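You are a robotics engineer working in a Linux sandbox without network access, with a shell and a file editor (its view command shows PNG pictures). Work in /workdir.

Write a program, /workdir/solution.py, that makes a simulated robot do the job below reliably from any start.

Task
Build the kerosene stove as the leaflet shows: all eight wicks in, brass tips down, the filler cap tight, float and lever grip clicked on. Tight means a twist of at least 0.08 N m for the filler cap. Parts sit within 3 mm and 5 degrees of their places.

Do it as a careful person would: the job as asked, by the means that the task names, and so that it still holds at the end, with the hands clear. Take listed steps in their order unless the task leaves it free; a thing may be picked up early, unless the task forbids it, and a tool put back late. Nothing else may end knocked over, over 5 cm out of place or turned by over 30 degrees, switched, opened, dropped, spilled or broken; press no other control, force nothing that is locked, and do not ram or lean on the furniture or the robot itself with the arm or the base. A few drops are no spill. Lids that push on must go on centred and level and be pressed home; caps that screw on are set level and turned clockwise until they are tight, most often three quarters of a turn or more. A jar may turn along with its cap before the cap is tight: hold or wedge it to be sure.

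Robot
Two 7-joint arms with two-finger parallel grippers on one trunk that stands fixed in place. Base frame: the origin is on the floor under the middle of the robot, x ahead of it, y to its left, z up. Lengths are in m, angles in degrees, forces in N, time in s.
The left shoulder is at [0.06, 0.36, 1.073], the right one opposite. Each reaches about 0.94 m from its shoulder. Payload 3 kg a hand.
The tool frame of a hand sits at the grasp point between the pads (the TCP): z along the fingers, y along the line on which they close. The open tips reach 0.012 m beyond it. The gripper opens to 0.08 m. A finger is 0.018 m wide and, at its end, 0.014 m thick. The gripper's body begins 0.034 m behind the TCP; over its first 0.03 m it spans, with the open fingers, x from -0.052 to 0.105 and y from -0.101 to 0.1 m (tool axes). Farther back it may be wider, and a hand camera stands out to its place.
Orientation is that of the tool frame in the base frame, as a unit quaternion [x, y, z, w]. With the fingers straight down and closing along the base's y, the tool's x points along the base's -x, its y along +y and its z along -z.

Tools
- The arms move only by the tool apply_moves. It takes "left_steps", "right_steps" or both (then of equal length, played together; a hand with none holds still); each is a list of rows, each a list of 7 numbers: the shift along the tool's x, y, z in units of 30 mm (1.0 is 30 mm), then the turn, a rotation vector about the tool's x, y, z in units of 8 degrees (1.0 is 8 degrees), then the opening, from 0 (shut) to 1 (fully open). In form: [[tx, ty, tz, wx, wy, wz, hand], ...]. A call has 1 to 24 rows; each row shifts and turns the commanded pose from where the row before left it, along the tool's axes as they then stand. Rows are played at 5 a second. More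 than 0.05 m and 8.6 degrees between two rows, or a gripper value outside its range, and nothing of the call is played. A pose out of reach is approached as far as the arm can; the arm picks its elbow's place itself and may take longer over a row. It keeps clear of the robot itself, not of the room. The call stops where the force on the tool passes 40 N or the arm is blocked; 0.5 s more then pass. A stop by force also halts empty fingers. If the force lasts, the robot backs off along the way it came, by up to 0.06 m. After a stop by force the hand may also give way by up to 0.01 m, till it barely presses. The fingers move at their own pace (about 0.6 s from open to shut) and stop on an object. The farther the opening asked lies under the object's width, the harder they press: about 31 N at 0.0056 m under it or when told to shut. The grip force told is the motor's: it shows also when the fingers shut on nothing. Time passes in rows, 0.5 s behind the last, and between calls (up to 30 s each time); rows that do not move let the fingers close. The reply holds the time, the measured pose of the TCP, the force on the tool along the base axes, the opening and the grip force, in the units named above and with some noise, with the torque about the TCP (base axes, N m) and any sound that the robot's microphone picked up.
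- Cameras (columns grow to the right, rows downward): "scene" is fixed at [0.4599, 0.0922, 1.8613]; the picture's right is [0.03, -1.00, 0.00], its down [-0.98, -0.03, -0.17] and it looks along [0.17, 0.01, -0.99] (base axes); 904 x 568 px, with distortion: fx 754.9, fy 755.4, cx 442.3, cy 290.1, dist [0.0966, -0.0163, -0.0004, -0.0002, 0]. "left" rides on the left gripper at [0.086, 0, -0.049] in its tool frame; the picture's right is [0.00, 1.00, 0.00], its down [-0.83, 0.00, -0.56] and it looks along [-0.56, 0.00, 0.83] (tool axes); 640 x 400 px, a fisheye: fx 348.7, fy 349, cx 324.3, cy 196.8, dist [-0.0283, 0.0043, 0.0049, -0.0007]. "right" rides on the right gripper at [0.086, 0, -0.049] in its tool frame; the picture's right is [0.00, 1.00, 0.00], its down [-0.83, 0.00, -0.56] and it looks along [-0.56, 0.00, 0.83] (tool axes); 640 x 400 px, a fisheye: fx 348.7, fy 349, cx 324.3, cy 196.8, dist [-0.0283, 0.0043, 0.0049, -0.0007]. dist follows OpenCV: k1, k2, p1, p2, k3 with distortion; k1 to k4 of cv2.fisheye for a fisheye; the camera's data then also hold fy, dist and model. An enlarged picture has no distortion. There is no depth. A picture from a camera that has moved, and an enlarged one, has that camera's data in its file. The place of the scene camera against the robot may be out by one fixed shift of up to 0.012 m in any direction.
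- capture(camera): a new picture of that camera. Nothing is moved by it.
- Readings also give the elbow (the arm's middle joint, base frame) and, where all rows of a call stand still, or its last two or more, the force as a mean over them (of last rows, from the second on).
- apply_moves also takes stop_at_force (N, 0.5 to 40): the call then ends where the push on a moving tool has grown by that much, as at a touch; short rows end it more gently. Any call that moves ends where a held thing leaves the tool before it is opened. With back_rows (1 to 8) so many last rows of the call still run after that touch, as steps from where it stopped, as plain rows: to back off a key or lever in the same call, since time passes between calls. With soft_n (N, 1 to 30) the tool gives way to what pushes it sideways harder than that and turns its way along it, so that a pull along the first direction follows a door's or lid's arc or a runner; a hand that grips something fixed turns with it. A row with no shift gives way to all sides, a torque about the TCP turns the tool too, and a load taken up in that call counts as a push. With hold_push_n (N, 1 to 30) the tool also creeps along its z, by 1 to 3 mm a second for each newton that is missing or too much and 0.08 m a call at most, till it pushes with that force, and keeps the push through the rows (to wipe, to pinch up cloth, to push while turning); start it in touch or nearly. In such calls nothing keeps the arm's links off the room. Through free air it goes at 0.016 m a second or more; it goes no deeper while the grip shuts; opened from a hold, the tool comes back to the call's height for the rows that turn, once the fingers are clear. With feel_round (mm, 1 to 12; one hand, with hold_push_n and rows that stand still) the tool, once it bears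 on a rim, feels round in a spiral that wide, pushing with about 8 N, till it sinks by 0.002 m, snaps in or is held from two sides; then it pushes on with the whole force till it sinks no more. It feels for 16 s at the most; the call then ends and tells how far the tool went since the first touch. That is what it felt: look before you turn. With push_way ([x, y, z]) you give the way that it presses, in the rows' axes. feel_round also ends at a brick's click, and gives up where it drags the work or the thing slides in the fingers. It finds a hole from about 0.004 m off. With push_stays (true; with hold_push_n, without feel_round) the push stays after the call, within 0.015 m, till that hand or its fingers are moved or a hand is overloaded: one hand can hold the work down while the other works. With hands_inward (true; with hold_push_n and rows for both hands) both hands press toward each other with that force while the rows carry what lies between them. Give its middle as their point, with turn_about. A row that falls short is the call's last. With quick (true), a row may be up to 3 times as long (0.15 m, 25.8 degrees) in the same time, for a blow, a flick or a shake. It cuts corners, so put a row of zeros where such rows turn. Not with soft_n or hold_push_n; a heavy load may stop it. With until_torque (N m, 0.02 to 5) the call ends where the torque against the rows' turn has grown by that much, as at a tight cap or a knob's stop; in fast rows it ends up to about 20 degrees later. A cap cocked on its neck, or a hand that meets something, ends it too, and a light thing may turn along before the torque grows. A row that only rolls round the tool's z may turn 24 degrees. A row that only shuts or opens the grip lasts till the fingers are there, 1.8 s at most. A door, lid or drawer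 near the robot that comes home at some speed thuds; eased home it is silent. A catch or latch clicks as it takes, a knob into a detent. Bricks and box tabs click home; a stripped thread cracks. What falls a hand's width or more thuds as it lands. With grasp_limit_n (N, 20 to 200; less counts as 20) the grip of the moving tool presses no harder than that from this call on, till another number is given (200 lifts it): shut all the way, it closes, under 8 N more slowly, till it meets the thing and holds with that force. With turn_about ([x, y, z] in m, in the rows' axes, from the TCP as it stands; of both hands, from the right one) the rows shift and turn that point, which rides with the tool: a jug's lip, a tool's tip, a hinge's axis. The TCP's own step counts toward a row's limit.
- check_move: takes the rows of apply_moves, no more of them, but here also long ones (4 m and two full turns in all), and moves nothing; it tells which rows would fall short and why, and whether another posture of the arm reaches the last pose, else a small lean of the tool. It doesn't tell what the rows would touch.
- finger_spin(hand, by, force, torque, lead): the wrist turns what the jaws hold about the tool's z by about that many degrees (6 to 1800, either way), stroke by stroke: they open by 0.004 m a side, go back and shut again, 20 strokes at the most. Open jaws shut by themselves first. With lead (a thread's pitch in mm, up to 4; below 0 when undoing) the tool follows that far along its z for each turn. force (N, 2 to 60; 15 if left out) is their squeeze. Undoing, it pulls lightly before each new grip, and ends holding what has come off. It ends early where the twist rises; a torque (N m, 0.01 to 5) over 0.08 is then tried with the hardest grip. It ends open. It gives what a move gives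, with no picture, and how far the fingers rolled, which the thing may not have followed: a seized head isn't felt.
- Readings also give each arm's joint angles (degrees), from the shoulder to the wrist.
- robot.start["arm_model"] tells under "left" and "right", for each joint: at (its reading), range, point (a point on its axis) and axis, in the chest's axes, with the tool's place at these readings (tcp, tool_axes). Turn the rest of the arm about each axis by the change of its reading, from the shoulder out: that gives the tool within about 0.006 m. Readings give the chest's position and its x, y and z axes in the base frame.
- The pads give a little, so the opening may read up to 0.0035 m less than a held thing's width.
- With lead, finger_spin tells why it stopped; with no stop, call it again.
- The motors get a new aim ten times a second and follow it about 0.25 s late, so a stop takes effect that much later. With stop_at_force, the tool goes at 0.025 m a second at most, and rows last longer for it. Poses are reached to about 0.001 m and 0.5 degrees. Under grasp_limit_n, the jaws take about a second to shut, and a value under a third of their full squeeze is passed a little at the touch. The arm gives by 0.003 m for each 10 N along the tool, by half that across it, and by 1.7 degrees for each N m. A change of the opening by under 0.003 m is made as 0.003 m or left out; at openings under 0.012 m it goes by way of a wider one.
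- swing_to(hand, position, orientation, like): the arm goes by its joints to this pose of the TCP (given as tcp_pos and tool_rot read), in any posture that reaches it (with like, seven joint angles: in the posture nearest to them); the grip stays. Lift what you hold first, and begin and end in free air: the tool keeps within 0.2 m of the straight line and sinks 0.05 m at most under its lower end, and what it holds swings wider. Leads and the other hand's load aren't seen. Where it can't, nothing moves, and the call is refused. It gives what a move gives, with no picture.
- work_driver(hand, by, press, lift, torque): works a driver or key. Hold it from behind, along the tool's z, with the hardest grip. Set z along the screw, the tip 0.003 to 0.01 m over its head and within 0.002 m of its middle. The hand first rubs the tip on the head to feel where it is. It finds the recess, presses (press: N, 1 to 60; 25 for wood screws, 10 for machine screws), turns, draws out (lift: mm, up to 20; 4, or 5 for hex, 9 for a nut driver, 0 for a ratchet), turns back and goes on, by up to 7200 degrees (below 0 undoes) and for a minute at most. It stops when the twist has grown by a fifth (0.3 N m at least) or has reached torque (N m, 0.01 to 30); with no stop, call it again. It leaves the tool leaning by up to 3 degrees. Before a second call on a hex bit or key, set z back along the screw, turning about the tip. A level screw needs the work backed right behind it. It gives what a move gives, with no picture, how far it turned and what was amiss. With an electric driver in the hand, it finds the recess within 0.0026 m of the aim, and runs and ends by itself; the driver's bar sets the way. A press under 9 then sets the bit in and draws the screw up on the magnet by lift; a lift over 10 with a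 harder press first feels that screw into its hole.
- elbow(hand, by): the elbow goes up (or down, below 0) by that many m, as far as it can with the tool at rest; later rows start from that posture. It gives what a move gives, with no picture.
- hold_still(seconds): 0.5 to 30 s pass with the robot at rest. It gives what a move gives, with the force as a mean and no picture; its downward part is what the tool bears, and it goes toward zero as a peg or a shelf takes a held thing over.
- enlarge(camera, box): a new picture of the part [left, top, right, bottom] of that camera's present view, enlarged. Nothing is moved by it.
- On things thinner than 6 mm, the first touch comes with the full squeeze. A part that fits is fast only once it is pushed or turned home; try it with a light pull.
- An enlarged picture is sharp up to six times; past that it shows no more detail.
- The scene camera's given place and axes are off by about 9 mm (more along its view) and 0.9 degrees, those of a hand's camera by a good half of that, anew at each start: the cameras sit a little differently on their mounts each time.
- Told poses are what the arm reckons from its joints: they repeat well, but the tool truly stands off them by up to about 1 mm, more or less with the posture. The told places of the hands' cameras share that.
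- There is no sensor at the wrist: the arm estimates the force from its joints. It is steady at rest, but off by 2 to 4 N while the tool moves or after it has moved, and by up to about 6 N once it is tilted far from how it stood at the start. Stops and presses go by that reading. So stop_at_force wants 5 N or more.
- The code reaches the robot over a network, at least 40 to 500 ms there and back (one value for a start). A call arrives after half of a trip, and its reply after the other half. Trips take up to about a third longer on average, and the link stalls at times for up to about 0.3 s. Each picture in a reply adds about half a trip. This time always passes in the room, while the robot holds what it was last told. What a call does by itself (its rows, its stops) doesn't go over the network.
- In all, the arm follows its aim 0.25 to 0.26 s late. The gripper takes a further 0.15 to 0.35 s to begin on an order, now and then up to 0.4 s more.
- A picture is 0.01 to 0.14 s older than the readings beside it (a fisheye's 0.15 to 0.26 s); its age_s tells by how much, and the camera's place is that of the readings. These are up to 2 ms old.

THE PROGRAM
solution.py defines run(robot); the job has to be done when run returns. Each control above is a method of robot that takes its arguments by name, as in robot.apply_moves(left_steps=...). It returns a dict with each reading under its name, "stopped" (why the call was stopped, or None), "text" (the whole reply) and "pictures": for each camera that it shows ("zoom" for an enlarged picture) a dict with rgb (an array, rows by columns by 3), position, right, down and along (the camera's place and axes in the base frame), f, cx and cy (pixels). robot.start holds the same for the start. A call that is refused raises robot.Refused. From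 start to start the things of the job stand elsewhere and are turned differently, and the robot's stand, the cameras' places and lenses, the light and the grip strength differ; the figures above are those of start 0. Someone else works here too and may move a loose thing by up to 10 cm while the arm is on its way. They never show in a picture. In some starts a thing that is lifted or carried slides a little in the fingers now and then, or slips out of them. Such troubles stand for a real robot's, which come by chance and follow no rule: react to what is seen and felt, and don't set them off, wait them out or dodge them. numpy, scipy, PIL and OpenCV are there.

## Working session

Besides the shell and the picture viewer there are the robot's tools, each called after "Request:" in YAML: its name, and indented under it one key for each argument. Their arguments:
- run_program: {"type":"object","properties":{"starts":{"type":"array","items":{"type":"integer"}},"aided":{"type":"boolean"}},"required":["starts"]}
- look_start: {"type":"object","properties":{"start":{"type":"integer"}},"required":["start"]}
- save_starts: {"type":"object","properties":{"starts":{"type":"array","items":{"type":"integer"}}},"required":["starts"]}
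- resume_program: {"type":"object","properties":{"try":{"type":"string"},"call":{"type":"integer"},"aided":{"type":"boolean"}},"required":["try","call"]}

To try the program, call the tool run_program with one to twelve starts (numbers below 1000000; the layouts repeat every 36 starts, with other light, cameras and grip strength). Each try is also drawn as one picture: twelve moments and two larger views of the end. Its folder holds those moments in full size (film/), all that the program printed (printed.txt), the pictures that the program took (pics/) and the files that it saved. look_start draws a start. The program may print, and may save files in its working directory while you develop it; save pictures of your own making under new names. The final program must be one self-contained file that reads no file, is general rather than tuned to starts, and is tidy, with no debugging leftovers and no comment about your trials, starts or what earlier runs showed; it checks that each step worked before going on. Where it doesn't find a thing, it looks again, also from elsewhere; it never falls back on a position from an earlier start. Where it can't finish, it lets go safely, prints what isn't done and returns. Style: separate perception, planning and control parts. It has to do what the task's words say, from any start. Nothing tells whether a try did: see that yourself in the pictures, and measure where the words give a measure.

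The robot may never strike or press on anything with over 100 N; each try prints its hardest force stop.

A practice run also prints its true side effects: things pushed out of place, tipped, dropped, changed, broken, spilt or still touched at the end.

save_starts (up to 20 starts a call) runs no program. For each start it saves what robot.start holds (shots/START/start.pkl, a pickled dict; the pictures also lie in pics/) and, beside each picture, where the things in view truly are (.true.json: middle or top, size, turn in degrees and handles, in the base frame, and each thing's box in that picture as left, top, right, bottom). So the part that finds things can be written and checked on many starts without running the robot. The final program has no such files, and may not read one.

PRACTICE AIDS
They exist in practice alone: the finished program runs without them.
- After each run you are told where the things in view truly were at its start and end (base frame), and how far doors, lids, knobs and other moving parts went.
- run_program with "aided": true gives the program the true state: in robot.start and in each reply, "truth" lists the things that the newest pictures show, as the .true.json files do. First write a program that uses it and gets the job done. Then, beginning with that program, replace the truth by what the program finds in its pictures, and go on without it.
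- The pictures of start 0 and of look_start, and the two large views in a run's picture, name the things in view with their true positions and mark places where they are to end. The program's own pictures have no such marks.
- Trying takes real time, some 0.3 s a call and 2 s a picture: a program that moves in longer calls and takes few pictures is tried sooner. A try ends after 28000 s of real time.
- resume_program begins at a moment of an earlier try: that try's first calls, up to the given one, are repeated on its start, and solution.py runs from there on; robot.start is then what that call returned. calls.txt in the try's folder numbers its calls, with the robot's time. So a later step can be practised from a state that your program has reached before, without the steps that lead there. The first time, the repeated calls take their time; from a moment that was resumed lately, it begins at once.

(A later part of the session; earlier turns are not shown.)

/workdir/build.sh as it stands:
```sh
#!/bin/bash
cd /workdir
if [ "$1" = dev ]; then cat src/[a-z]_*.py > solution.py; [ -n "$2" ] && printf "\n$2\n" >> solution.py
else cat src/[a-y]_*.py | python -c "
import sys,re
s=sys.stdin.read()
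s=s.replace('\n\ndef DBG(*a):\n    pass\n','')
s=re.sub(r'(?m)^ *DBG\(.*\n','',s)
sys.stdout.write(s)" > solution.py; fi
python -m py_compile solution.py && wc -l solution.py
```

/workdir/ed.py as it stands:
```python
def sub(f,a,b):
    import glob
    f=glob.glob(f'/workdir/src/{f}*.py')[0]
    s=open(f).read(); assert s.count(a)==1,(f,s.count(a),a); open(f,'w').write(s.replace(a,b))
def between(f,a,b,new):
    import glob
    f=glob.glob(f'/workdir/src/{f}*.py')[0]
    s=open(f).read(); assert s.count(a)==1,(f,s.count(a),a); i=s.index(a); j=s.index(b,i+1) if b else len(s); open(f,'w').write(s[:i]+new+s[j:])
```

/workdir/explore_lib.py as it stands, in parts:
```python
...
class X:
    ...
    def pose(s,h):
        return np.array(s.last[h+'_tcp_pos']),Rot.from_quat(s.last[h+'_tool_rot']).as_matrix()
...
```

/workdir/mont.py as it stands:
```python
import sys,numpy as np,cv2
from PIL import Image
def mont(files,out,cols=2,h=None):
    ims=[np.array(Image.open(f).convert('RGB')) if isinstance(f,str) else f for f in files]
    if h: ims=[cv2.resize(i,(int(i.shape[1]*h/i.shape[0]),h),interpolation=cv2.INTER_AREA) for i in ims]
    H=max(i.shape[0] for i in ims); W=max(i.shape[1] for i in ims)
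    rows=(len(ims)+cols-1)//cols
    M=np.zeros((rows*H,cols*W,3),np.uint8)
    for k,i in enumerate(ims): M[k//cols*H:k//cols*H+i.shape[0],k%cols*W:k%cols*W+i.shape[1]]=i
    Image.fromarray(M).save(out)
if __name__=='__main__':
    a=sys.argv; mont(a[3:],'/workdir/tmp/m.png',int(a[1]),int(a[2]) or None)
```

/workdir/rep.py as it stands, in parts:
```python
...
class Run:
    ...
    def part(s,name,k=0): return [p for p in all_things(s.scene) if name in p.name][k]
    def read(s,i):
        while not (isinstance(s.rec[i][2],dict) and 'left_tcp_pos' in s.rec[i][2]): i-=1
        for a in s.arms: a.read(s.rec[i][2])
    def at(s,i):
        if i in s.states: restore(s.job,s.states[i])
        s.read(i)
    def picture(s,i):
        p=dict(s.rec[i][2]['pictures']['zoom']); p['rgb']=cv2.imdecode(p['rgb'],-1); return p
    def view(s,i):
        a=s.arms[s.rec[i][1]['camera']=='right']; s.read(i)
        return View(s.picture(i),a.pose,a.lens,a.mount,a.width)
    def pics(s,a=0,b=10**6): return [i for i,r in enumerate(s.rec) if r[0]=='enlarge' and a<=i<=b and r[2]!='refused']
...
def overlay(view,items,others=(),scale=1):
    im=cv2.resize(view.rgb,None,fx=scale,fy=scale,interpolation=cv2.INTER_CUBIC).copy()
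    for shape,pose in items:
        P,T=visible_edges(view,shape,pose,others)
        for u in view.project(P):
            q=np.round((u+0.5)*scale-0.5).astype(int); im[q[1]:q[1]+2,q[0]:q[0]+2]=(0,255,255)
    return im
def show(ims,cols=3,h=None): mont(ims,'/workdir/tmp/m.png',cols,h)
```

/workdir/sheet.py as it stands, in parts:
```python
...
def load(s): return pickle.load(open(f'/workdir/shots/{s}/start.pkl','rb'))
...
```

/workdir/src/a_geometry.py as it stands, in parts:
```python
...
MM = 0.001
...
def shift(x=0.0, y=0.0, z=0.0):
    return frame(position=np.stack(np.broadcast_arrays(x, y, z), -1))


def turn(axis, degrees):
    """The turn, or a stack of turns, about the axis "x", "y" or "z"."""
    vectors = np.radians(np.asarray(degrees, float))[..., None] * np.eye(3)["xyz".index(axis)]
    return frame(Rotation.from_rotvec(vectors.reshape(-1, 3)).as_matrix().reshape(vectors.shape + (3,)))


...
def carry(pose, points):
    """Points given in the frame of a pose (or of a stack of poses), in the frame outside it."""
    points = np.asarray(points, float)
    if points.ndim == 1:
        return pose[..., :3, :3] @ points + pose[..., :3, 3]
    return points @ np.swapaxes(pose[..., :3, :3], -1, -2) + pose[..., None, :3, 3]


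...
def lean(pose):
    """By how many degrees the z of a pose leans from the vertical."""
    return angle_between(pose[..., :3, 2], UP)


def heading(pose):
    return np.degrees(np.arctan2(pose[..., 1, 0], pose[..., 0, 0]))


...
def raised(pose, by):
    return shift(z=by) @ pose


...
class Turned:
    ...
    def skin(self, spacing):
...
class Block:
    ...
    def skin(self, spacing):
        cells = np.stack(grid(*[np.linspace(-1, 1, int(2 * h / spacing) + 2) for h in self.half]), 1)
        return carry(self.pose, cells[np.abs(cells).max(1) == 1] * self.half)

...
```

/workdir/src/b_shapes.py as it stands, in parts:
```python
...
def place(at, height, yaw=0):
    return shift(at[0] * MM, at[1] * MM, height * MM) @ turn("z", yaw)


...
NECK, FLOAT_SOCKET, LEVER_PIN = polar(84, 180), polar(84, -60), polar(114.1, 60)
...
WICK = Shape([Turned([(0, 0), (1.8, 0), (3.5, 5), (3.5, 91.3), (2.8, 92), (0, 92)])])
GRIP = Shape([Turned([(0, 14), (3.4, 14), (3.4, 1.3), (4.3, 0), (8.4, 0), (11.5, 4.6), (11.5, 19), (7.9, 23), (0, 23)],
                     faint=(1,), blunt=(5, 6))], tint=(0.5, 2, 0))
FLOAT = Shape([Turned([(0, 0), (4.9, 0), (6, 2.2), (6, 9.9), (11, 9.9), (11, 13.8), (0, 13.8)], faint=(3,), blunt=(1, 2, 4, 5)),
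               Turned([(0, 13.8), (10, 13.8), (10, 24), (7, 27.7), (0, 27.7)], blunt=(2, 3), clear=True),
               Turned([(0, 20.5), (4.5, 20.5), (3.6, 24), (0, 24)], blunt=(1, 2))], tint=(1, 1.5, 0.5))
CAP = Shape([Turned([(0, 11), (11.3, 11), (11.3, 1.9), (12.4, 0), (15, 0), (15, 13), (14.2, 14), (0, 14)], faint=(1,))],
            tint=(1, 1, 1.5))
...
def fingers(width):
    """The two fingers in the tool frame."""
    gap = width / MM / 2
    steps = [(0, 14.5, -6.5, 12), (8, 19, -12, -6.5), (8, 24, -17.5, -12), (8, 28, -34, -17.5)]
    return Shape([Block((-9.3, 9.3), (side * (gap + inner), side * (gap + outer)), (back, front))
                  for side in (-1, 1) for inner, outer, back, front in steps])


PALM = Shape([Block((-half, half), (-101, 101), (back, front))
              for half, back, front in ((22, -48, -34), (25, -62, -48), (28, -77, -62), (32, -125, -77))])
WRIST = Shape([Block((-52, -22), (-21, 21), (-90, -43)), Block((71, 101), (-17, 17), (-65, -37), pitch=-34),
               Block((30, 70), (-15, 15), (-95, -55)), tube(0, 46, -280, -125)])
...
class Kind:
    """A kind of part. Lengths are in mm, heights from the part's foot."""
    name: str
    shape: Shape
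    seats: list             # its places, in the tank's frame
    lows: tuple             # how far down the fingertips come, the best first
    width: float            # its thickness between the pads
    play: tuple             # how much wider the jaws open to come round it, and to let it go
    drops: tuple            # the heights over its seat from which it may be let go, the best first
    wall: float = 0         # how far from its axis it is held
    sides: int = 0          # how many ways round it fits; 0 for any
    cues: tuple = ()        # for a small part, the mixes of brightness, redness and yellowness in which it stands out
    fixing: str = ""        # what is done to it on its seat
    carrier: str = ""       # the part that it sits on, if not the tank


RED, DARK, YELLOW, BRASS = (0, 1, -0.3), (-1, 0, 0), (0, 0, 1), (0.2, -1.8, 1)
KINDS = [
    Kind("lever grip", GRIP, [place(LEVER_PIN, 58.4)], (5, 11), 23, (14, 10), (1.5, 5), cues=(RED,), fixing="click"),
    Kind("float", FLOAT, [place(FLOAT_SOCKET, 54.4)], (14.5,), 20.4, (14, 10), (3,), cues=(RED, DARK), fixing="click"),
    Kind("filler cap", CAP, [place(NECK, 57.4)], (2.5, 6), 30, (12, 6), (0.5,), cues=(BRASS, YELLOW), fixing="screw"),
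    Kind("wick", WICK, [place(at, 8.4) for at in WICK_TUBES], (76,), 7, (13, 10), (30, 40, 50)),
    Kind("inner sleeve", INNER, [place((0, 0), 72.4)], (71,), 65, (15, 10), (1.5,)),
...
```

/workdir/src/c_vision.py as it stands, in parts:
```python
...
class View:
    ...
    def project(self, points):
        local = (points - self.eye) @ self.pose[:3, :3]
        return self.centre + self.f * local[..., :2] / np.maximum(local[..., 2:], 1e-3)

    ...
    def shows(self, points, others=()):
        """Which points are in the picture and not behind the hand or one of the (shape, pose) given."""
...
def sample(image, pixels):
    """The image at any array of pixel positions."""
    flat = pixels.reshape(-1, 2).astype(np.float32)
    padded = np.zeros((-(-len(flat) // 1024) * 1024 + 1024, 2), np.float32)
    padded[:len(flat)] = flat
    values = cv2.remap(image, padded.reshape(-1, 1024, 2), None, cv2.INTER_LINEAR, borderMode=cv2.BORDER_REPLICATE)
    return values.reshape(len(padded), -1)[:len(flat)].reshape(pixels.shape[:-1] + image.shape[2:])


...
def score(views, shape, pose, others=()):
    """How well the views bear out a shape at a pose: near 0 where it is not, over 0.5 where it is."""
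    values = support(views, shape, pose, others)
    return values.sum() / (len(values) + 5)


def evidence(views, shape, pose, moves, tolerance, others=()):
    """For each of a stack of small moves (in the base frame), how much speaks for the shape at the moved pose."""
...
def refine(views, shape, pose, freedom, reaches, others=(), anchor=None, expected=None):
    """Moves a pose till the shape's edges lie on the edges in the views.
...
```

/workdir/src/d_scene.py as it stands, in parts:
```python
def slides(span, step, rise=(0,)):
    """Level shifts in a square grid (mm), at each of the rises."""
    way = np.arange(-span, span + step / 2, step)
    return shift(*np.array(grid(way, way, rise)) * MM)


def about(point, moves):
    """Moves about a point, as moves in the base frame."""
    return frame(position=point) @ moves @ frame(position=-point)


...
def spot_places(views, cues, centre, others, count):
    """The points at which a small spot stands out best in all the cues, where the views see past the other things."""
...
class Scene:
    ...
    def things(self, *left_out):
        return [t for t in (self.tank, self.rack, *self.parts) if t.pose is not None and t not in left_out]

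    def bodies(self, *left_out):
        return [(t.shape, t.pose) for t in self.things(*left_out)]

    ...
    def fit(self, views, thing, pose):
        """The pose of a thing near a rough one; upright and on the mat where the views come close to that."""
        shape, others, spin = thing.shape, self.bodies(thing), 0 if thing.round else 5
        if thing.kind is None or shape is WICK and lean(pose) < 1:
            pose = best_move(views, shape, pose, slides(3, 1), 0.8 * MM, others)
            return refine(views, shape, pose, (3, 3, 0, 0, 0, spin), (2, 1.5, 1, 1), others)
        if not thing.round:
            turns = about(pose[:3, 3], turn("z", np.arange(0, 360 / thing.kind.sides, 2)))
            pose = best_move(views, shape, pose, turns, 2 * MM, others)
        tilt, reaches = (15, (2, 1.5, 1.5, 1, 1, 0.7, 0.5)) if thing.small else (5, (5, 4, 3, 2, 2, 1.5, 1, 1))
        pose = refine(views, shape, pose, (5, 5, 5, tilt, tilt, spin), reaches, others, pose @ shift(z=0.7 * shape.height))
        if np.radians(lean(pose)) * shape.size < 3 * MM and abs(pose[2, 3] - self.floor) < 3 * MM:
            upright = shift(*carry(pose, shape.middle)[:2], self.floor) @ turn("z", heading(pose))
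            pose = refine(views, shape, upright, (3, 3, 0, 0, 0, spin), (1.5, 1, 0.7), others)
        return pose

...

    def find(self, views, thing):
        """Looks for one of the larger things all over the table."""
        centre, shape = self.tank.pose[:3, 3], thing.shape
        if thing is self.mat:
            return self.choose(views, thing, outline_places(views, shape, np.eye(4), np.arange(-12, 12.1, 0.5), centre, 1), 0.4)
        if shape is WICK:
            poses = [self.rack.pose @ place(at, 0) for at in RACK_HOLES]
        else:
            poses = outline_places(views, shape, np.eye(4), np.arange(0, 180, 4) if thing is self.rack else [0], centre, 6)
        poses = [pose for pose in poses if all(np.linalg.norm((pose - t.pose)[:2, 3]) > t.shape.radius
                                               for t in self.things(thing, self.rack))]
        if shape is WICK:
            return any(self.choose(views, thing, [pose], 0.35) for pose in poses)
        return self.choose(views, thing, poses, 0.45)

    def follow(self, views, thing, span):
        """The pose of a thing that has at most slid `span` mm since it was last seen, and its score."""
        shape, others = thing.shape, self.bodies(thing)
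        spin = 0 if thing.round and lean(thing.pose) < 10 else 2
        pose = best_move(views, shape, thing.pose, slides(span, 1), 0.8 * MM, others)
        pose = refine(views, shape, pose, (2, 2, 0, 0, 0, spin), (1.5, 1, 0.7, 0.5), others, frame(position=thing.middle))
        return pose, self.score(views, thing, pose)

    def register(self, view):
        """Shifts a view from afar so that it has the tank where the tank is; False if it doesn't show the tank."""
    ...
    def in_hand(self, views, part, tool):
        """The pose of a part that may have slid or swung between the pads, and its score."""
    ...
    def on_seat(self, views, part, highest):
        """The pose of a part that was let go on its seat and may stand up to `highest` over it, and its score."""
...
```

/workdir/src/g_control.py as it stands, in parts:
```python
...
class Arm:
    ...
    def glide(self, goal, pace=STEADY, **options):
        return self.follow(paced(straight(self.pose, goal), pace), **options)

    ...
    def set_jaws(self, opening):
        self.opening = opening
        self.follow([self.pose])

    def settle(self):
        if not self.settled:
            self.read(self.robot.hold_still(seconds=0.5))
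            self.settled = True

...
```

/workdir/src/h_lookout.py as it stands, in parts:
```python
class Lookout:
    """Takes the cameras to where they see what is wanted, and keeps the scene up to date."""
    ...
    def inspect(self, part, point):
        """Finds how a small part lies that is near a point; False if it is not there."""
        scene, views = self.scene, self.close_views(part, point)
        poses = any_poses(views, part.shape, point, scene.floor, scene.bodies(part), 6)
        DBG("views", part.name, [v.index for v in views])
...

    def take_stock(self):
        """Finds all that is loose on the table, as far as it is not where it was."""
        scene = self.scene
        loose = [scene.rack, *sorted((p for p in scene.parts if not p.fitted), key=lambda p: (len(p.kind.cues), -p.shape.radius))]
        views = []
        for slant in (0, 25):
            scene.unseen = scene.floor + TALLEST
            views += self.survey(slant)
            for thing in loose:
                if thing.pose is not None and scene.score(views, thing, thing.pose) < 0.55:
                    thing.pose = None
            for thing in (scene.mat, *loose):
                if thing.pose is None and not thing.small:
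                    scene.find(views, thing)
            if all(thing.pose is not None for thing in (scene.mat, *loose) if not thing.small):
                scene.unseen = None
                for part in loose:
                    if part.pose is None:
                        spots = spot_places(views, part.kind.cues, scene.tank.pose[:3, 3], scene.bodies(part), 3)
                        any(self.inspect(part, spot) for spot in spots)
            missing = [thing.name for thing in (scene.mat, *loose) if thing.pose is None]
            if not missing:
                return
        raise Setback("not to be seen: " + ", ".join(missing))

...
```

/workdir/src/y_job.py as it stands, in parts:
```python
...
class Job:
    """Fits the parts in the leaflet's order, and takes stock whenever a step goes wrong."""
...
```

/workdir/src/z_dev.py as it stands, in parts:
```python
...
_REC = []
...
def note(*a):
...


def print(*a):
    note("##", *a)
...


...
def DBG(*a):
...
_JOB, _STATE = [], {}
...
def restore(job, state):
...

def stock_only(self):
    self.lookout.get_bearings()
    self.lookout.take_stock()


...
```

```bash
cd /workdir && python - <<'EOF'
from ed import *
sub('b','''    fixing: str = ""  ''','''    colour: tuple = ()      # and its redness and yellowness
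    fixing: str = ""  ''')
between('b','    Kind("lever grip"','    Kind("wick"','''    Kind("lever grip", GRIP, [place(LEVER_PIN, 58.0)], (5, 11), 23, (14, 10), (1.5, 5),
         cues=(RED,), colour=(0.9, 0.55), fixing="click"),
    Kind("float", FLOAT, [place(FLOAT_SOCKET, 54.4)], (14.5,), 20.4, (14, 10), (3,),
         cues=(RED, DARK), colour=(0.07, 0.09), fixing="click"),
    Kind("filler cap", CAP, [place(NECK, 57.4)], (2.5, 6), 30, (12, 6), (0.5,),
         cues=(BRASS, YELLOW), colour=(0.28, 0.88), fixing="screw"),
''')
between('d','        if np.radians(lean(pose)) * shape.size < 3 * MM and','    def find(self','''        if lean(pose) < 15:
            upright = shift(*carry(pose, shape.middle)[:2], self.floor) @ turn("z", heading(pose))
            upright = refine(views, shape, upright, (3, 3, 0, 0, 0, spin), (1.5, 1, 0.7), others)
            if self.score(views, thing, upright) > self.score(views, thing, pose) - 0.05:
                return upright
        return pose

    def has_colour(self, views, part, pose):
        """Whether what the views show at a pose is more like this small part in colour than like the others."""
        points = carry(pose, part.shape.solids[0].skin(4 * MM))
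        colours = [sample(view.colour, view.project(points[view.shows(points, self.bodies(part))])) for view in views]
        colours = np.vstack([np.zeros((1, 3)), *colours])[:, 1:]
        return part.kind is min((kind for kind in KINDS if kind.colour),
                                key=lambda kind: np.linalg.norm(np.median(colours, 0) - kind.colour))

    def choose(self, views, thing, poses, least):
        """Gives a thing the fitted pose that the views bear out best, or None if no score reaches `least`."""
        poses = [self.fit(views, thing, pose) for pose in poses]
        scores = [self.score(views, thing, pose) * (not thing.small or self.has_colour(views, thing, pose)) for pose in poses]
        thing.pose = poses[np.argmax(scores)] if max(scores, default=0) >= least else None
        DBG(thing, scores, poses)
        return thing.pose is not None

''')
sub('h','''                        spots = spot_places(views, part.kind.cues, scene.tank.pose[:3, 3], scene.bodies(part), 3)
                        any(self.inspect(part, spot) for spot in spots)
''','''                        any(self.inspect(part, spot) for spot in scene.spots(views, part))
''')
sub('d','''    def follow(self, views, thing, span):''','''    def spots(self, views, part):
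        """The likeliest points for a small part."""
        spots = spot_places(views, part.kind.cues, self.tank.pose[:3, 3], self.bodies(part), 6)
        return [spot for spot in spots
                if all(np.linalg.norm(spot - t.middle) > 0.017 for t in self.things(part) if t.small)][:4]

    def follow(self, views, thing, span):''')
sub('c','''    flat = pixels.reshape(-1, 2).astype(np.float32)
''','''    flat = pixels.reshape(-1, 2).astype(np.float32)
''')
EOF
./build.sh dev
```

```text
1997 solution.py
```

Request:
run_program:
  starts: [16]
  aided: true

```text
start 16: the program ran to its end; ended at 396 s after 272 calls; force stops 0; side effects: none; picture: runs/015_start16/film.png
truly, at the start (base frame, m): stove wick middle [0.521, 0.182, 0.797], turned -90.0 degrees; stove wick middle [0.559, 0.182, 0.797], turned -90.0 degrees; stove wick middle [0.521, 0.144, 0.797], turned -90.0 degrees; stove wick middle [0.559, 0.144, 0.797], turned -90.0 degrees; stove wick middle [0.521, 0.106, 0.797], turned -90.0 degrees; stove wick middle [0.559, 0.106, 0.797], turned -90.0 degrees; stove wick middle [0.521, 0.068, 0.797], turned -90.0 degrees; stove wick middle [0.559, 0.068, 0.797], turned -90.0 degrees; inner sleeve middle [0.483, -0.085, 0.796], turned 36.0 degrees; outer sleeve middle [0.72, -0.27, 0.794], turned -90.0 degrees; heat jacket middle [0.694, -0.478, 0.792], turned -82.0 degrees; flame plate middle [0.503, -0.363, 0.761], turned 57.0 degrees; pot stand middle [0.723, 0.256, 0.821], turned -120.0 degrees; filler cap middle [0.487, -0.272, 0.758], turned -69.0 degrees; oil float middle [0.54, -0.16, 0.765], turned -90.0 degrees; lever grip middle [0.662, 0.07, 0.762], turned 98.0 degrees
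truly, at the end (base frame, m): stove wick middle [0.521, 0.182, 0.797], turned -90.0 degrees; stove wick middle [0.559, 0.182, 0.797], turned -90.0 degrees; stove wick middle [0.521, 0.144, 0.797], turned -90.0 degrees; stove wick middle [0.559, 0.144, 0.797], turned -90.0 degrees; stove wick middle [0.521, 0.106, 0.797], turned -90.0 degrees; stove wick middle [0.559, 0.106, 0.797], turned -90.0 degrees; stove wick middle [0.73, -0.064, 0.805], turned -75.0 degrees; stove wick middle [0.559, 0.068, 0.797], turned -90.0 degrees; inner sleeve middle [0.483, -0.085, 0.796], turned 36.0 degrees; outer sleeve middle [0.72, -0.27, 0.794], turned -90.0 degrees; heat jacket middle [0.694, -0.478, 0.792], turned -82.0 degrees; flame plate middle [0.503, -0.363, 0.761], turned 57.0 degrees; pot stand middle [0.723, 0.256, 0.821], turned -120.0 degrees; filler cap middle [0.607, -0.08, 0.815], turned -136.0 degrees; oil float middle [0.733, -0.153, 0.819], turned -130.0 degrees; lever grip middle [0.747, 0.019, 0.82], turned 103.0 degrees
, in run
    _run(Tap(robot))
    ~~~~^^^^^^^^^^^^
  File "solution.py", line 1842, in run
    Job(robot).build()
    ~~~~~~~~~~~~~~~~^^
  File "solution.py", line 1834, in build
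    self.advance(part)
    ~~~~~~~~~~~~^^^^^^
  File "solution.py", line 1804, in advance
    self.finish(arm, part, clicked, height + 0.012)
    ~~~~~~~~~~~^^^^^^^^^^^^^^^^^^^^^^^^^^^^^^^^^^^^
  File "solution.py", line 1808, in finish
    offset, leaning = self.lookout.check_seat(arm, part, highest)
                      ~~~~~~~~~~~~~~~~~~~~~~~^^^^^^^^^^^^^^^^^^^^
  File "solution.py", line 1630, in check_seat
    raise Setback(f"the {part.name} is not on its seat")
<run_path>.Setback: the wick is not on its seat

cpu 101
```

```bash
cd /workdir && sed -n '/^MOVE float/,$p' runs/015_start16/log.txt | grep -v '^ ' | cut -c1-200; sed -n '/^SEAT filler/,/^DONE filler/p' runs/015_start16/log.txt | cut -c1-260 | head -50
```

```text
MOVE float float right 2.7 170/0>130/0 final=True
CONFIRM float 0.76 () moved [0.9, 0.2, 0.0] by 0.0 yaw 0.0 [true1: err [0.9, 0.4, -0.7] tilt 0 vs 0.0]
TANK tank 0.76 () moved [0.6, 0.2, 0.0] by 0.0 yaw -0.2 
HELD float 0.7 (2,) moved [-0.5, 0.8, -0.7] by 0.3 yaw -0.0 [true1: err [0.3, 0.5, 0.4] tilt 0 vs 0.4]
PRESSED [0.9, 0.1, -1.4] [-6.9, -3.4, 19.8] 
TANK tank 0.75 () moved [0.1, -0.1, 0.0] by 0.0 yaw 0.0 
SEAT float 0.62 (2,) moved [-0.3, 0.1, 0.5] by 0.1 yaw 40.2 [true1: err [0.4, 0.8, 0.6] tilt 0 vs 0.4]
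PRESSED [0.1, 0.1, -4.9] [-9.3, -5.2, 25.5] snap
TANK tank 0.78 () moved [0.4, 0.1, 0.0] by 0.0 yaw 0.1 
SEAT float 0.62 (2,) moved [0.2, 0.1, -1.2] by 0.1 yaw 0.1 [true1: err [0.6, -0.1, 0.4] tilt 0 vs 0.3]
DONE float [0.1, -0.0, 0.7] 0.3 True
MOVE filler cap filler cap left 0.8 35/-0>-0/0 final=True
CONFIRM filler cap 0.62 () moved [0.1, -0.9, -0.0] by 0.0 yaw 0.0 [true1: err [0.2, -0.6, -0.6] tilt 0 vs 0.0]
TANK tank 0.78 () moved [-0.5, -0.7, 0.0] by 0.0 yaw 0.2 
HELD filler cap 0.62 (2,) moved [0.4, -0.1, -0.1] by 0.5 yaw -0.0 [true1: err [-1.4, -0.3, -0.5] tilt 0 vs 0.2]
TANK tank 0.76 () moved [0.2, -0.3, 0.0] by 0.0 yaw 0.1 
SEAT filler cap 0.74 (2,) moved [0.5, -0.2, -0.5] by 0.7 yaw 170.4 [true1: err [0.4, -0.2, 0.4] tilt 0 vs 0.4]
STROKE 0 -32.82 0.04 [0.42, 0.17, 0.03] [-0.7, -0.7, -0.9] stopped in row 8 (left hand): the torque grew by the amount asked; the commanded pose is now the measured one
TANK tank 0.78 () moved [0.1, 0.2, 0.0] by 0.0 yaw 0.1 
SEAT filler cap 0.77 (2,) moved [0.2, 0.2, -0.2] by 0.1 yaw 0.1 [true1: err [-0.4, -0.0, 0.1] tilt 0 vs 0.6]
DONE filler cap [-0.1, -0.0, 0.3] 0.6 False
MOVE wick wick right 0.4 -40/-0>-30/0 final=True
CONFIRM wick 0.59 () moved [0.2, 0.6, 0.0] by 0.0 yaw -0.0 [true1: err [-0.4, 0.2, -0.6] tilt 0 vs 0.0]
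TANK tank 0.81 () moved [-0.4, -0.0, 0.0] by 0.0 yaw -0.3 
HELD wick 0.56 (2,) moved [-2.4, 1.0, -1.2] by 1.0 yaw 0.0 [true1: err [-2.8, 1.6, -1.1] tilt 1 vs 0.9]
TANK tank 0.82 () moved [-0.1, 0.1, 0.0] by 0.0 yaw -0.0 
SEAT wick 0.35 (2,) moved [-2.9, -0.4, 5.8] by 1.8 yaw -9.9 [true1: err [-3.9, -0.1, 36.2] tilt 0 vs 1.6]
Traceback (most recent call last):
<run_path>.Setback: the wick is not on its seat

SEAT filler cap 0.74 (2,) moved [0.5, -0.2, -0.5] by 0.7 yaw 170.4 [true1: err [0.4, -0.2, 0.4] tilt 0 vs 0.4]
  220 apply l  n1 t334.7 [0.6055, -0.0795, 0.8522] yaw-0 tilt-0 q[25, 43, 17, 90, -15, 49, -133] F[-0.5, 0.3, -0.6] Tz0.05 w0.0359   cpu1.1
  222 apply l  n3 t336.1 [0.6059, -0.0793, 0.8638] yaw-0 tilt-0 q[25, 42, 17, 90, -15, 50, -133] F[-2.4, 0.3, -0.3] Tz0.02 w0.0359   
  223 apply l  n6 t337.9 [0.6066, -0.0791, 0.8647] yaw35 tilt0 q[31, 41, 9, 90, -8, 50, -102] F[-2.4, -1.5, -0.6] Tz0.09 w0.0359   
  224 apply l  n3 t339.2 [0.6064, -0.0792, 0.8515] yaw35 tilt0 q[31, 42, 9, 90, -8, 48, -101] F[-1.2, 0.1, 0.8] Tz0.12 w0.0359   
  225 apply l {'stop_at_force': 12} n1 t340.0 [0.6072, -0.0793, 0.8485] yaw35 tilt0 q[31, 43, 9, 90, -9, 48, -101] F[-0.5, -0.6, 1.1] Tz0.27 w0.0359   
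  226 apply l {'stop_at_force': 12} n3 t341.2 [0.6064, -0.0789, 0.837] yaw35 tilt0 q[31, 44, 9, 90, -9, 47, -102] F[-1.3, -0.6, 0.5] Tz0.2 w0.0359   
  227 apply l {'stop_at_force': 12} n3 t342.5 [0.6065, -0.0788, 0.8268] yaw35 tilt0 q[31, 45, 9, 90, -9, 46, -101] F[-0.9, -0.2, 1.4] Tz0.15 w0.0359   
  228 apply l {'stop_at_force': 12} n3 t343.7 [0.6066, -0.0799, 0.822] yaw35 tilt-0 q[31, 45, 9, 90, -9, 46, -101] F[0.3, -0.5, 1.2] Tz0.16 w0.0359   
  229 apply l  n1 t345.0 [0.6062, -0.0794, 0.822] yaw35 tilt-0 q[31, 45, 10, 89, -9, 46, -101] F[-1.1, 1.0, 0.2] Tz0.03 w0.029   
  231 apply l {'until_torque': 0.25} n14 t349.4 [0.6062, -0.0791, 0.8217] yaw2 tilt-0 q[25, 46, 16, 89, -15, 47, -130] F[-1.2, 0.1, -0.8] Tz0.03 w0.029 STOP stopped in row 8 (left hand): the torque grew by the amount asked; the commanded pose is now the measur
STROKE 0 -32.82 0.04 [0.42, 0.17, 0.03] [-0.7, -0.7, -0.9] stopped in row 8 (left hand): the torque grew by the amount asked; the commanded pose is now the measured one
  233 apply l  n1 t352.0 [0.6062, -0.0791, 0.8216] yaw2 tilt-0 q[25, 46, 16, 89, -15, 47, -130] F[-0.6, -1.4, -0.8] Tz0.02 w0.0361   
  234 apply l  n4 t353.4 [0.6061, -0.0793, 0.8523] yaw2 tilt-0 q[25, 43, 17, 90, -15, 50, -131] F[-0.4, -0.3, -0.9] Tz0.09 w0.0361   
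  236 enlar l {'box': [65, 0, 617, 400]}    
TANK tank 0.78 () moved [0.1, 0.2, 0.0] by 0.0 yaw 0.1 
  237 enlar l {'box': [262, 212, 407, 357]}    
  238 enlar r {'box': [310, 208, 450, 349]}    
  239 enlar r {'box': [405, 249, 434, 278]}    
SEAT filler cap 0.77 (2,) moved [0.2, 0.2, -0.2] by 0.1 yaw 0.1 [true1: err [-0.4, -0.0, 0.1] tilt 0 vs 0.6]
DONE filler cap [-0.1, -0.0, 0.3] 0.6 False
```

```bash
cd /workdir && python - <<'EOF'
from ed import *
sub('z','''def stock_only(self):''','''def resumed(robot, name, call):
    rec = pickle.load(open(f"/workdir/runs/{name}/rec.pkl", "rb"))
    states = pickle.load(open(f"/workdir/runs/{name}/state.pkl", "rb"))
    now, robot.start = robot.start, rec[0][2]
    _REC[:] = rec[:call + 1]
    _STATE.update({k: v for k, v in states.items() if k <= call})
    job = Job(robot)
    restore(job, states[call])
    while "left_tcp_pos" not in rec[call][2]:
        call -= 1
    for a in job.arms:
        a.read(rec[call][2])
    return job


def stock_only(self):''')
EOF
sed -n '/^MOVE wick/,$p' runs/015_start16/log.txt | cut -c1-170 | head -45; sed -n 226,232p runs/015_start16/calls.txt | cut -c1-150
cat > u1.py <<'EOF'
from rep import *
R=Run('015'); P=R.pics(240); print(P)
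show([R.picture(i)['rgb'] for i in P],5,340)
EOF
python u1.py
```

```text
MOVE wick wick right 0.4 -40/-0>-30/0 final=True
  240 apply r  n1 t358.4 [0.4397, -0.4613, 1.0987] yaw-135 tilt-12 q[-22, -32, 2, 147, 14, 60, -71] F[0.4, -0.5, 2.5] Tz0.0 w0.0196   cpu1.4
  241 apply l  n19 t362.9 [0.4417, 0.4609, 1.1006] yaw135 tilt-12 q[-14, -32, -5, 147, 9, 60, -68] F[0.2, -0.9, -0.9] Tz0.22 w0.0361   
  243 apply r  n14 t366.6 [0.5192, 0.0676, 0.8716] yaw-40 tilt-0 q[18, 32, 27, 109, -20, 44, -84] F[-0.5, -1.5, 1.3] Tz-0.13 w0.0196   
  245 enlar r {'box': [202, 60, 469, 327]}    
CONFIRM wick 0.59 () moved [0.2, 0.6, 0.0] by 0.0 yaw -0.0 [true1: err [-0.4, 0.2, -0.6] tilt 0 vs 0.0]
  246 apply r {'stop_at_force': 12} n1 t369.0 [0.5214, 0.0684, 0.8677] yaw-40 tilt0 q[18, 32, 27, 109, -21, 44, -84] F[-1.7, -2.3, 1.7] Tz-0.05 w0.0196   
  247 apply r {'stop_at_force': 12} n3 t370.2 [0.52, 0.0682, 0.858] yaw-40 tilt-0 q[18, 33, 26, 109, -21, 42, -84] F[-0.3, -1.3, 2.6] Tz-0.04 w0.0196   
  248 apply r {'stop_at_force': 12} n4 t371.6 [0.5211, 0.068, 0.8432] yaw-40 tilt0 q[19, 35, 26, 109, -22, 41, -83] F[-0.7, -0.7, -1.0] Tz0.04 w0.0196   
  249 apply r {'stop_at_force': 12} n3 t372.9 [0.5204, 0.0688, 0.8389] yaw-40 tilt0 q[19, 35, 25, 109, -23, 41, -82] F[-0.7, -0.5, 2.1] Tz0.02 w0.0196   
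  250 apply r  n1 t374.1 [0.5204, 0.0688, 0.8389] yaw-40 tilt0 q[19, 35, 25, 109, -23, 41, -82] F[-0.8, -0.6, 2.4] Tz0.02 w0.0062   
  251 apply r  n7 t376.2 [0.52, 0.0688, 0.9021] yaw-40 tilt0 q[17, 29, 28, 109, -19, 47, -85] F[-2.4, 0.2, 0.1] Tz-0.05 w0.0062   
  253 apply r  n4 t377.8 [0.5202, 0.0685, 0.9515] yaw-40 tilt0 q[15, 24, 30, 108, -16, 52, -87] F[0.7, -1.4, 1.3] Tz0.0 w0.0062   
  254 apply r  n7 t379.9 [0.7297, -0.0652, 0.9505] yaw-30 tilt0 q[5, 42, 25, 78, -19, 64, -117] F[-0.6, -1.3, 0.1] Tz-0.02 w0.0062   
  255 apply r  n3 t381.1 [0.7293, -0.0646, 0.9381] yaw-30 tilt0 q[6, 43, 25, 78, -19, 62, -117] F[-0.1, -0.6, 0.7] Tz0.09 w0.0062   
  257 enlar r {'box': [207, 0, 511, 292]}    
TANK tank 0.81 () moved [-0.4, -0.0, 0.0] by 0.0 yaw -0.3 
  258 enlar r {'box': [187, 92, 492, 397]}    
  260 enlar l {'box': [170, 248, 289, 367]}    
  261 enlar l {'box': [216, 319, 272, 376]}    
HELD wick 0.56 (2,) moved [-2.4, 1.0, -1.2] by 1.0 yaw 0.0 [true1: err [-2.8, 1.6, -1.1] tilt 1 vs 0.9]
  262 apply r {'stop_at_force': 12} n1 t386.0 [0.7312, -0.065, 0.9337] yaw-30 tilt1 q[6, 44, 24, 78, -20, 62, -116] F[-0.1, 1.2, 0.3] Tz0.05 w0.0062   
  263 apply r {'stop_at_force': 12} n3 t387.2 [0.7308, -0.0646, 0.9256] yaw-30 tilt1 q[6, 44, 24, 79, -20, 61, -116] F[-1.1, -1.3, -0.3] Tz-0.04 w0.0062   
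  264 apply r {'stop_at_force': 12} n7 t389.7 [0.7307, -0.0646, 0.8821] yaw-30 tilt1 q[7, 47, 23, 80, -21, 57, -115] F[-0.6, -0.3, 0.2] Tz0.05 w0.0062   
  265 apply r {'stop_at_force': 12} n1 t390.6 [0.7308, -0.0644, 0.8787] yaw-30 tilt1 q[7, 48, 23, 80, -21, 57, -115] F[-0.6, 0.6, -0.2] Tz0.05 w0.0062   
  266 apply r  n1 t391.8 [0.7308, -0.0645, 0.8787] yaw-30 tilt1 q[6, 48, 23, 80, -21, 56, -115] F[-1.5, -0.8, 0.9] Tz-0.03 w0.0172   
  267 apply r  n4 t393.2 [0.7304, -0.0645, 0.9113] yaw-30 tilt1 q[6, 45, 24, 80, -20, 59, -115] F[-1.8, 0.4, -1.5] Tz-0.09 w0.0172   
  269 enlar r {'box': [198, 0, 530, 328]}    
TANK tank 0.82 () moved [-0.1, 0.1, 0.0] by 0.0 yaw -0.0 
  270 enlar r {'box': [193, 41, 485, 332]}    
  271 enlar l {'box': [170, 248, 289, 367]}    
  272 enlar l {'box': [214, 284, 281, 350]}    
SEAT wick 0.35 (2,) moved [-2.9, -0.4, 5.8] by 1.8 yaw -9.9 [true1: err [-3.9, -0.1, 36.2] tilt 0 vs 1.6]
Traceback (most recent call last):
  File "solution.py", line 1990, in run
    _run(Tap(robot))
    ~~~~^^^^^^^^^^^^
  File "solution.py", line 1842, in run
    Job(robot).build()
    ~~~~~~~~~~~~~~~~^^
  File "solution.py", line 1834, in build
    self.advance(part)
    ~~~~~~~~~~~~^^^^^^
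  File "solution.py", line 1804, in advance
    self.finish(arm, part, clicked, height + 0.012)
226 341.2 s apply_moves
227 342.5 s apply_moves
228 343.7 s apply_moves
229 345.0 s apply_moves
230 346.1 s hold_still
231 349.4 s apply_moves
232 350.5 s hold_still
[245, 257, 258, 260, 261, 269, 270, 271, 272]
```

View /workdir/tmp/m.png

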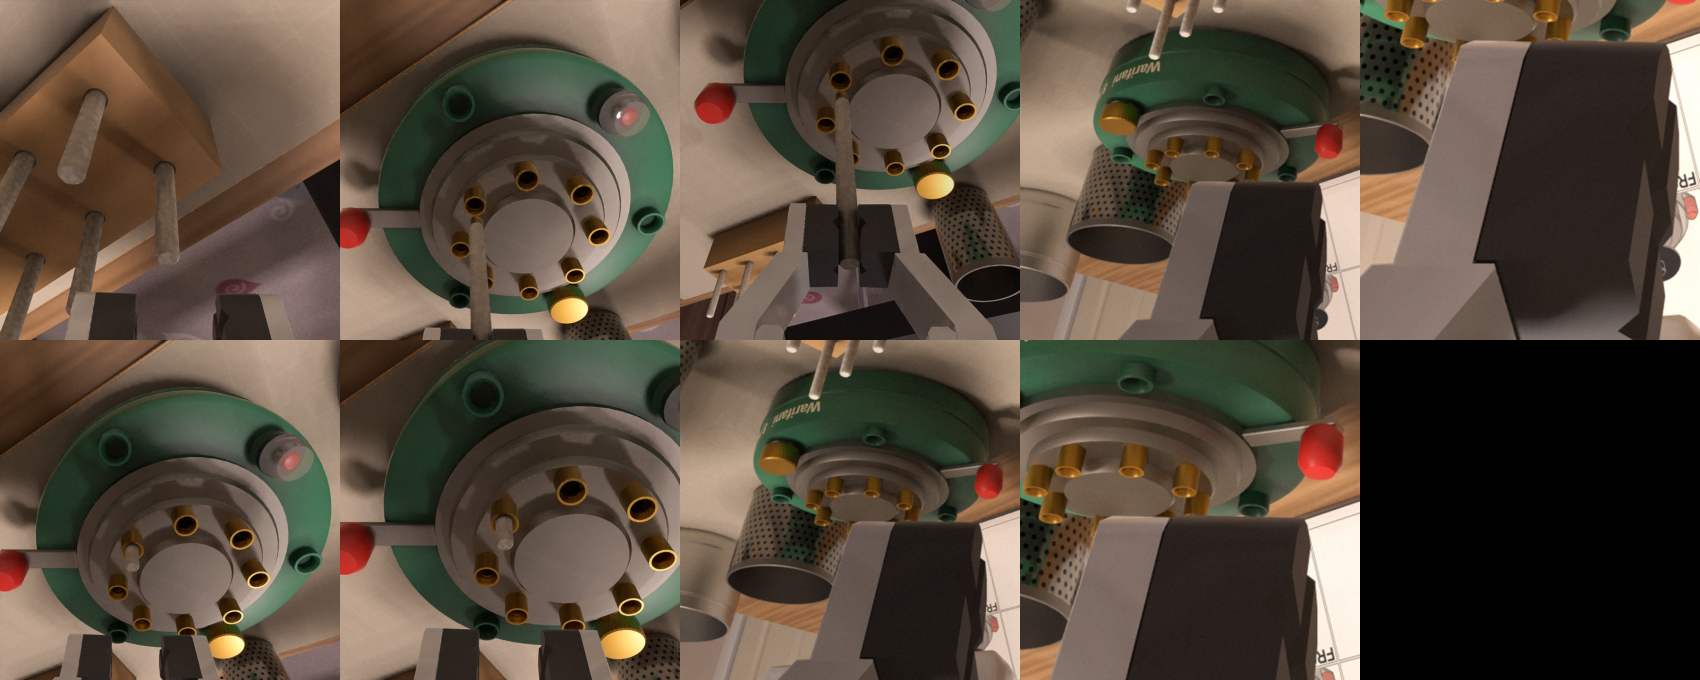

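```bash
cd /workdir && cat >> rep.py <<'EOF'
def both(R,own,wide,near):
    """the views of Lookout.both_views"""
    V=[R.view(own)]; w,n=R.view(wide),R.view(near); arm=R.arms[R.rec[own][1]['camera']=='right']
    for v in (w,n): v.hidden_by += [(fingers(arm.width), arm.pose), (PALM, arm.pose), (WRIST, arm.pose)]
    ok=R.scene.register(w); n.pose[:3,3]=w.eye
    return V+[n] if ok else V
EOF
cat > u1.py <<'EOF'
from rep import *
R=Run('015'); R.at(261); S=R.scene; w=R.part('wick',1); arm=R.arms[1]
V=both(R,258,260,261); ims=[]
for VV in (V,V[:1]):
    pose,val=S.in_hand(VV,w,arm.pose); print(val,(carry(pose,WICK.middle)-w.middle)*1e3,[S.score([v],w,pose) for v in V])
ims+=[overlay(v,[(WICK,pose)],S.bodies(w)) for v in V]
R.at(272); V=both(R,270,271,272)
seat=S.seat(w)
for v in V: print([round(float(evidence([v],WICK,raised(seat,r*MM),slides(1.5,.75),.6*MM,S.bodies(w)).max())) for r in range(-4,44,2)])
pose,val=S.on_seat(V[:1],w,.045); print(val,(pose-seat)[:3,3]*1e3)
ims+=[overlay(v,[(WICK,seat)],S.bodies(w)) for v in V]
show(ims,2)
EOF
python u1.py
```

```text
0.561288552017941 [-2.3   1.05 -1.28] [np.float64(0.561288552017941), np.float64(0.0)]
0.561288552017941 [-2.3   1.05 -1.28] [np.float64(0.561288552017941), np.float64(0.0)]
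[12, 14, 11, 9, 0, -1, -2, 0, 4, 5, 4, 3, 7, 11, 10, 8, 2, 5, 3, 0, 3, 7, 2, 0]
[-2, -2, -2, -2, -2, -2, -2, -1, -1, -1, -1, -1, -2, -2, -2, -2, -2, -2, -2, -2, 0, -1, -1, -1]
0.4163677976465172 [-1.63  1.17 21.  ]
```

View /workdir/tmp/m.png

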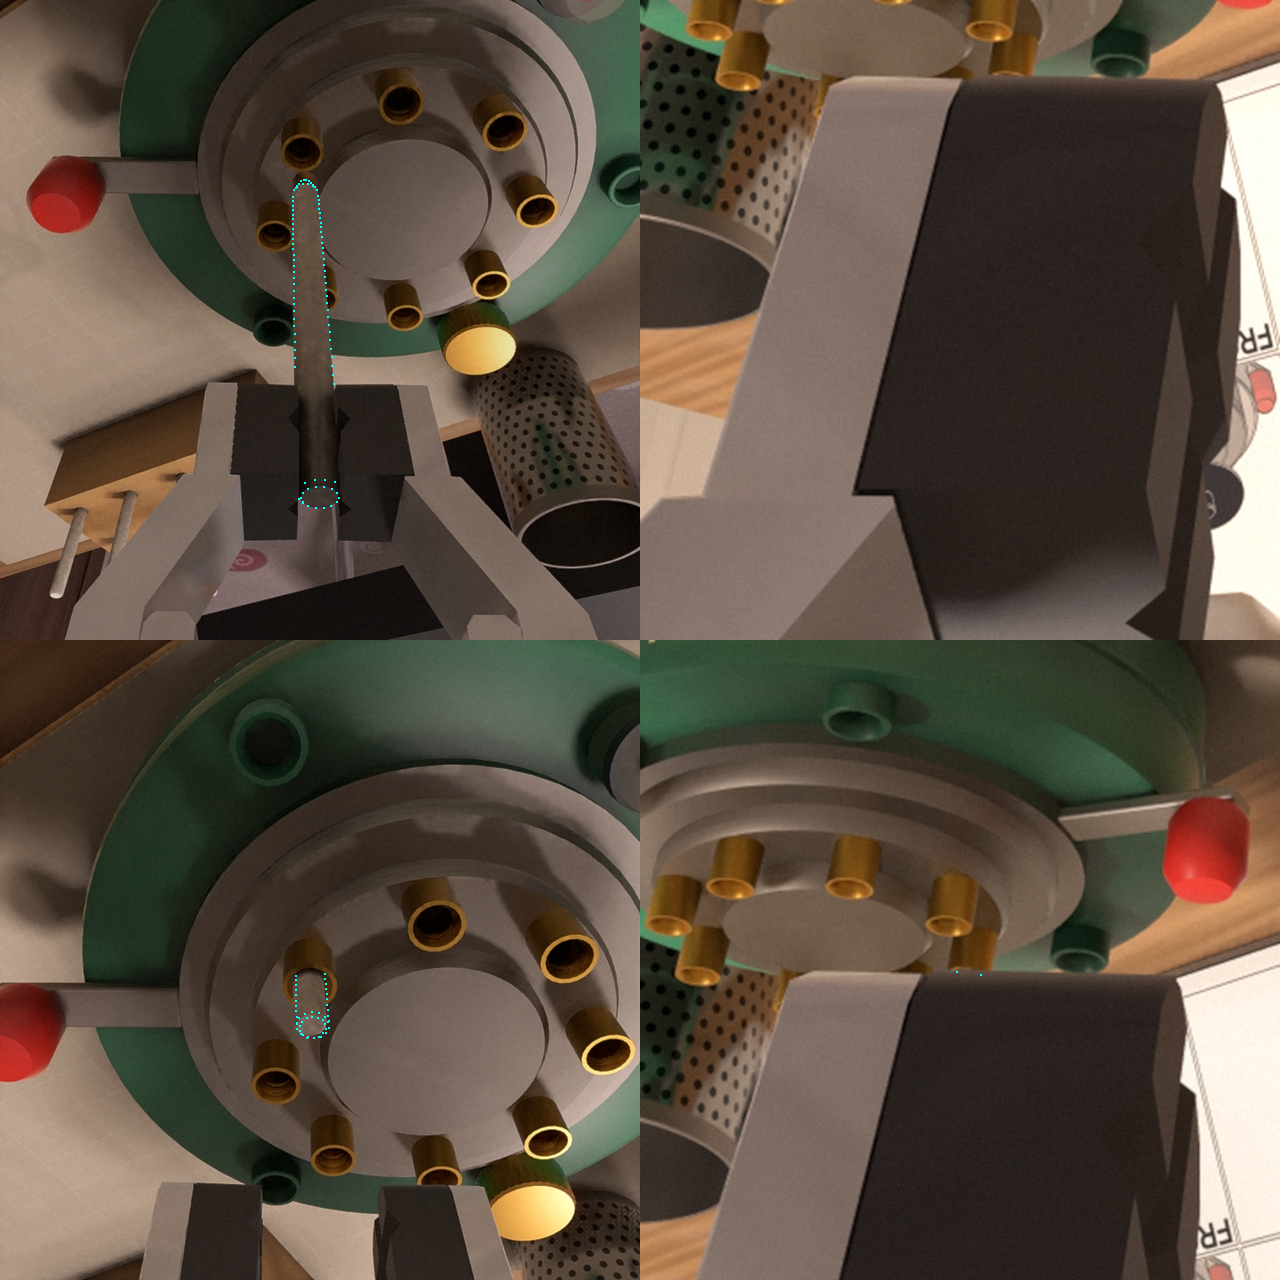

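```bash
cd /workdir && cat > tmp/exp.py <<'EOF'
def _run(robot):
    job = resumed(robot, "015_start16", 228)
    arm, part = job.arms[0], job.scene.parts[2]
    start, axis = arm.pose, job.scene.seat(part)[:3, 3]
    def tr():
        r = robot.enlarge(camera="left", box=[100, 0, 540, 400])
        return [(t["name"][:6], t["centre"], t.get("turned", t.get("turn"))) for t in r["truth"] if t["name"] in ("filler cap", "lever grip")], {k: v for k, v in r["truth"][0].items()} if not _first else ""
    _first = []
    note(tr()); _first.append(1)
    for k in range(9):
        arm.set_jaws(0); arm.settle()
        note("stroke", k, "before", arm.torque, arm.force, arm.width)
        for a in range(0, 70, 14):
            arm.follow(about(axis, turn("z", -np.array([a + 4.7, a + 9.3, a + 14]))) @ start, about(axis, turn("z", -a)) @ start if a else None)
            t1 = arm.torque[2]; h = arm.heard
            arm.settle()
            note("   a", a + 14, round(heading(arm.pose) - heading(start), 1), t1, arm.torque, arm.force, round(arm.pose[2, 3], 4), h, arm.heard)
        note(tr())
        arm.set_jaws(0.036); arm.settle()
        note("   open", arm.torque, arm.force)
        arm.glide(start)
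EOF
./build.sh dev "$(cat tmp/exp.py | sed 's/%/%%/g')"
```

```text
2034 solution.py
```

Request:
resume_program:
  try: "015_start16"
  call: 228
  aided: true

```text
start 16: the program ran to its end; ended at 526 s after 145 calls; force stops 0; side effects: none; picture: runs/016_start16/film.png
truly, at the start (base frame, m): stove wick middle [0.521, 0.182, 0.797], turned -90.0 degrees; stove wick middle [0.559, 0.182, 0.797], turned -90.0 degrees; stove wick middle [0.521, 0.144, 0.797], turned -90.0 degrees; stove wick middle [0.559, 0.144, 0.797], turned -90.0 degrees; stove wick middle [0.521, 0.106, 0.797], turned -90.0 degrees; stove wick middle [0.559, 0.106, 0.797], turned -90.0 degrees; stove wick middle [0.521, 0.068, 0.797], turned -90.0 degrees; stove wick middle [0.559, 0.068, 0.797], turned -90.0 degrees; inner sleeve middle [0.483, -0.085, 0.796], turned 36.0 degrees; outer sleeve middle [0.72, -0.27, 0.794], turned -90.0 degrees; heat jacket middle [0.694, -0.478, 0.792], turned -82.0 degrees; flame plate middle [0.503, -0.363, 0.761], turned 57.0 degrees; pot stand middle [0.723, 0.256, 0.821], turned -120.0 degrees; filler cap middle [0.487, -0.272, 0.758], turned -69.0 degrees; oil float middle [0.54, -0.16, 0.765], turned -90.0 degrees; lever grip middle [0.662, 0.07, 0.762], turned 98.0 degrees
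truly, at the end (base frame, m): stove wick middle [0.521, 0.182, 0.797], turned -90.0 degrees; stove wick middle [0.559, 0.182, 0.797], turned -90.0 degrees; stove wick middle [0.521, 0.144, 0.797], turned -90.0 degrees; stove wick middle [0.559, 0.144, 0.797], turned -90.0 degrees; stove wick middle [0.521, 0.106, 0.797], turned -90.0 degrees; stove wick middle [0.559, 0.106, 0.797], turned -90.0 degrees; stove wick middle [0.521, 0.068, 0.797], turned -90.0 degrees; stove wick middle [0.559, 0.068, 0.797], turned -90.0 degrees; inner sleeve middle [0.483, -0.085, 0.796], turned 36.0 degrees; outer sleeve middle [0.72, -0.27, 0.794], turned -90.0 degrees; heat jacket middle [0.694, -0.478, 0.792], turned -82.0 degrees; flame plate middle [0.503, -0.363, 0.761], turned 57.0 degrees; pot stand middle [0.723, 0.256, 0.821], turned -120.0 degrees; filler cap middle [0.609, -0.08, 0.811], turned -15.0 degrees; oil float middle [0.735, -0.153, 0.819], turned -130.0 degrees; lever grip middle [0.75, 0.019, 0.82], turned 103.0 degrees
cpu 2
```

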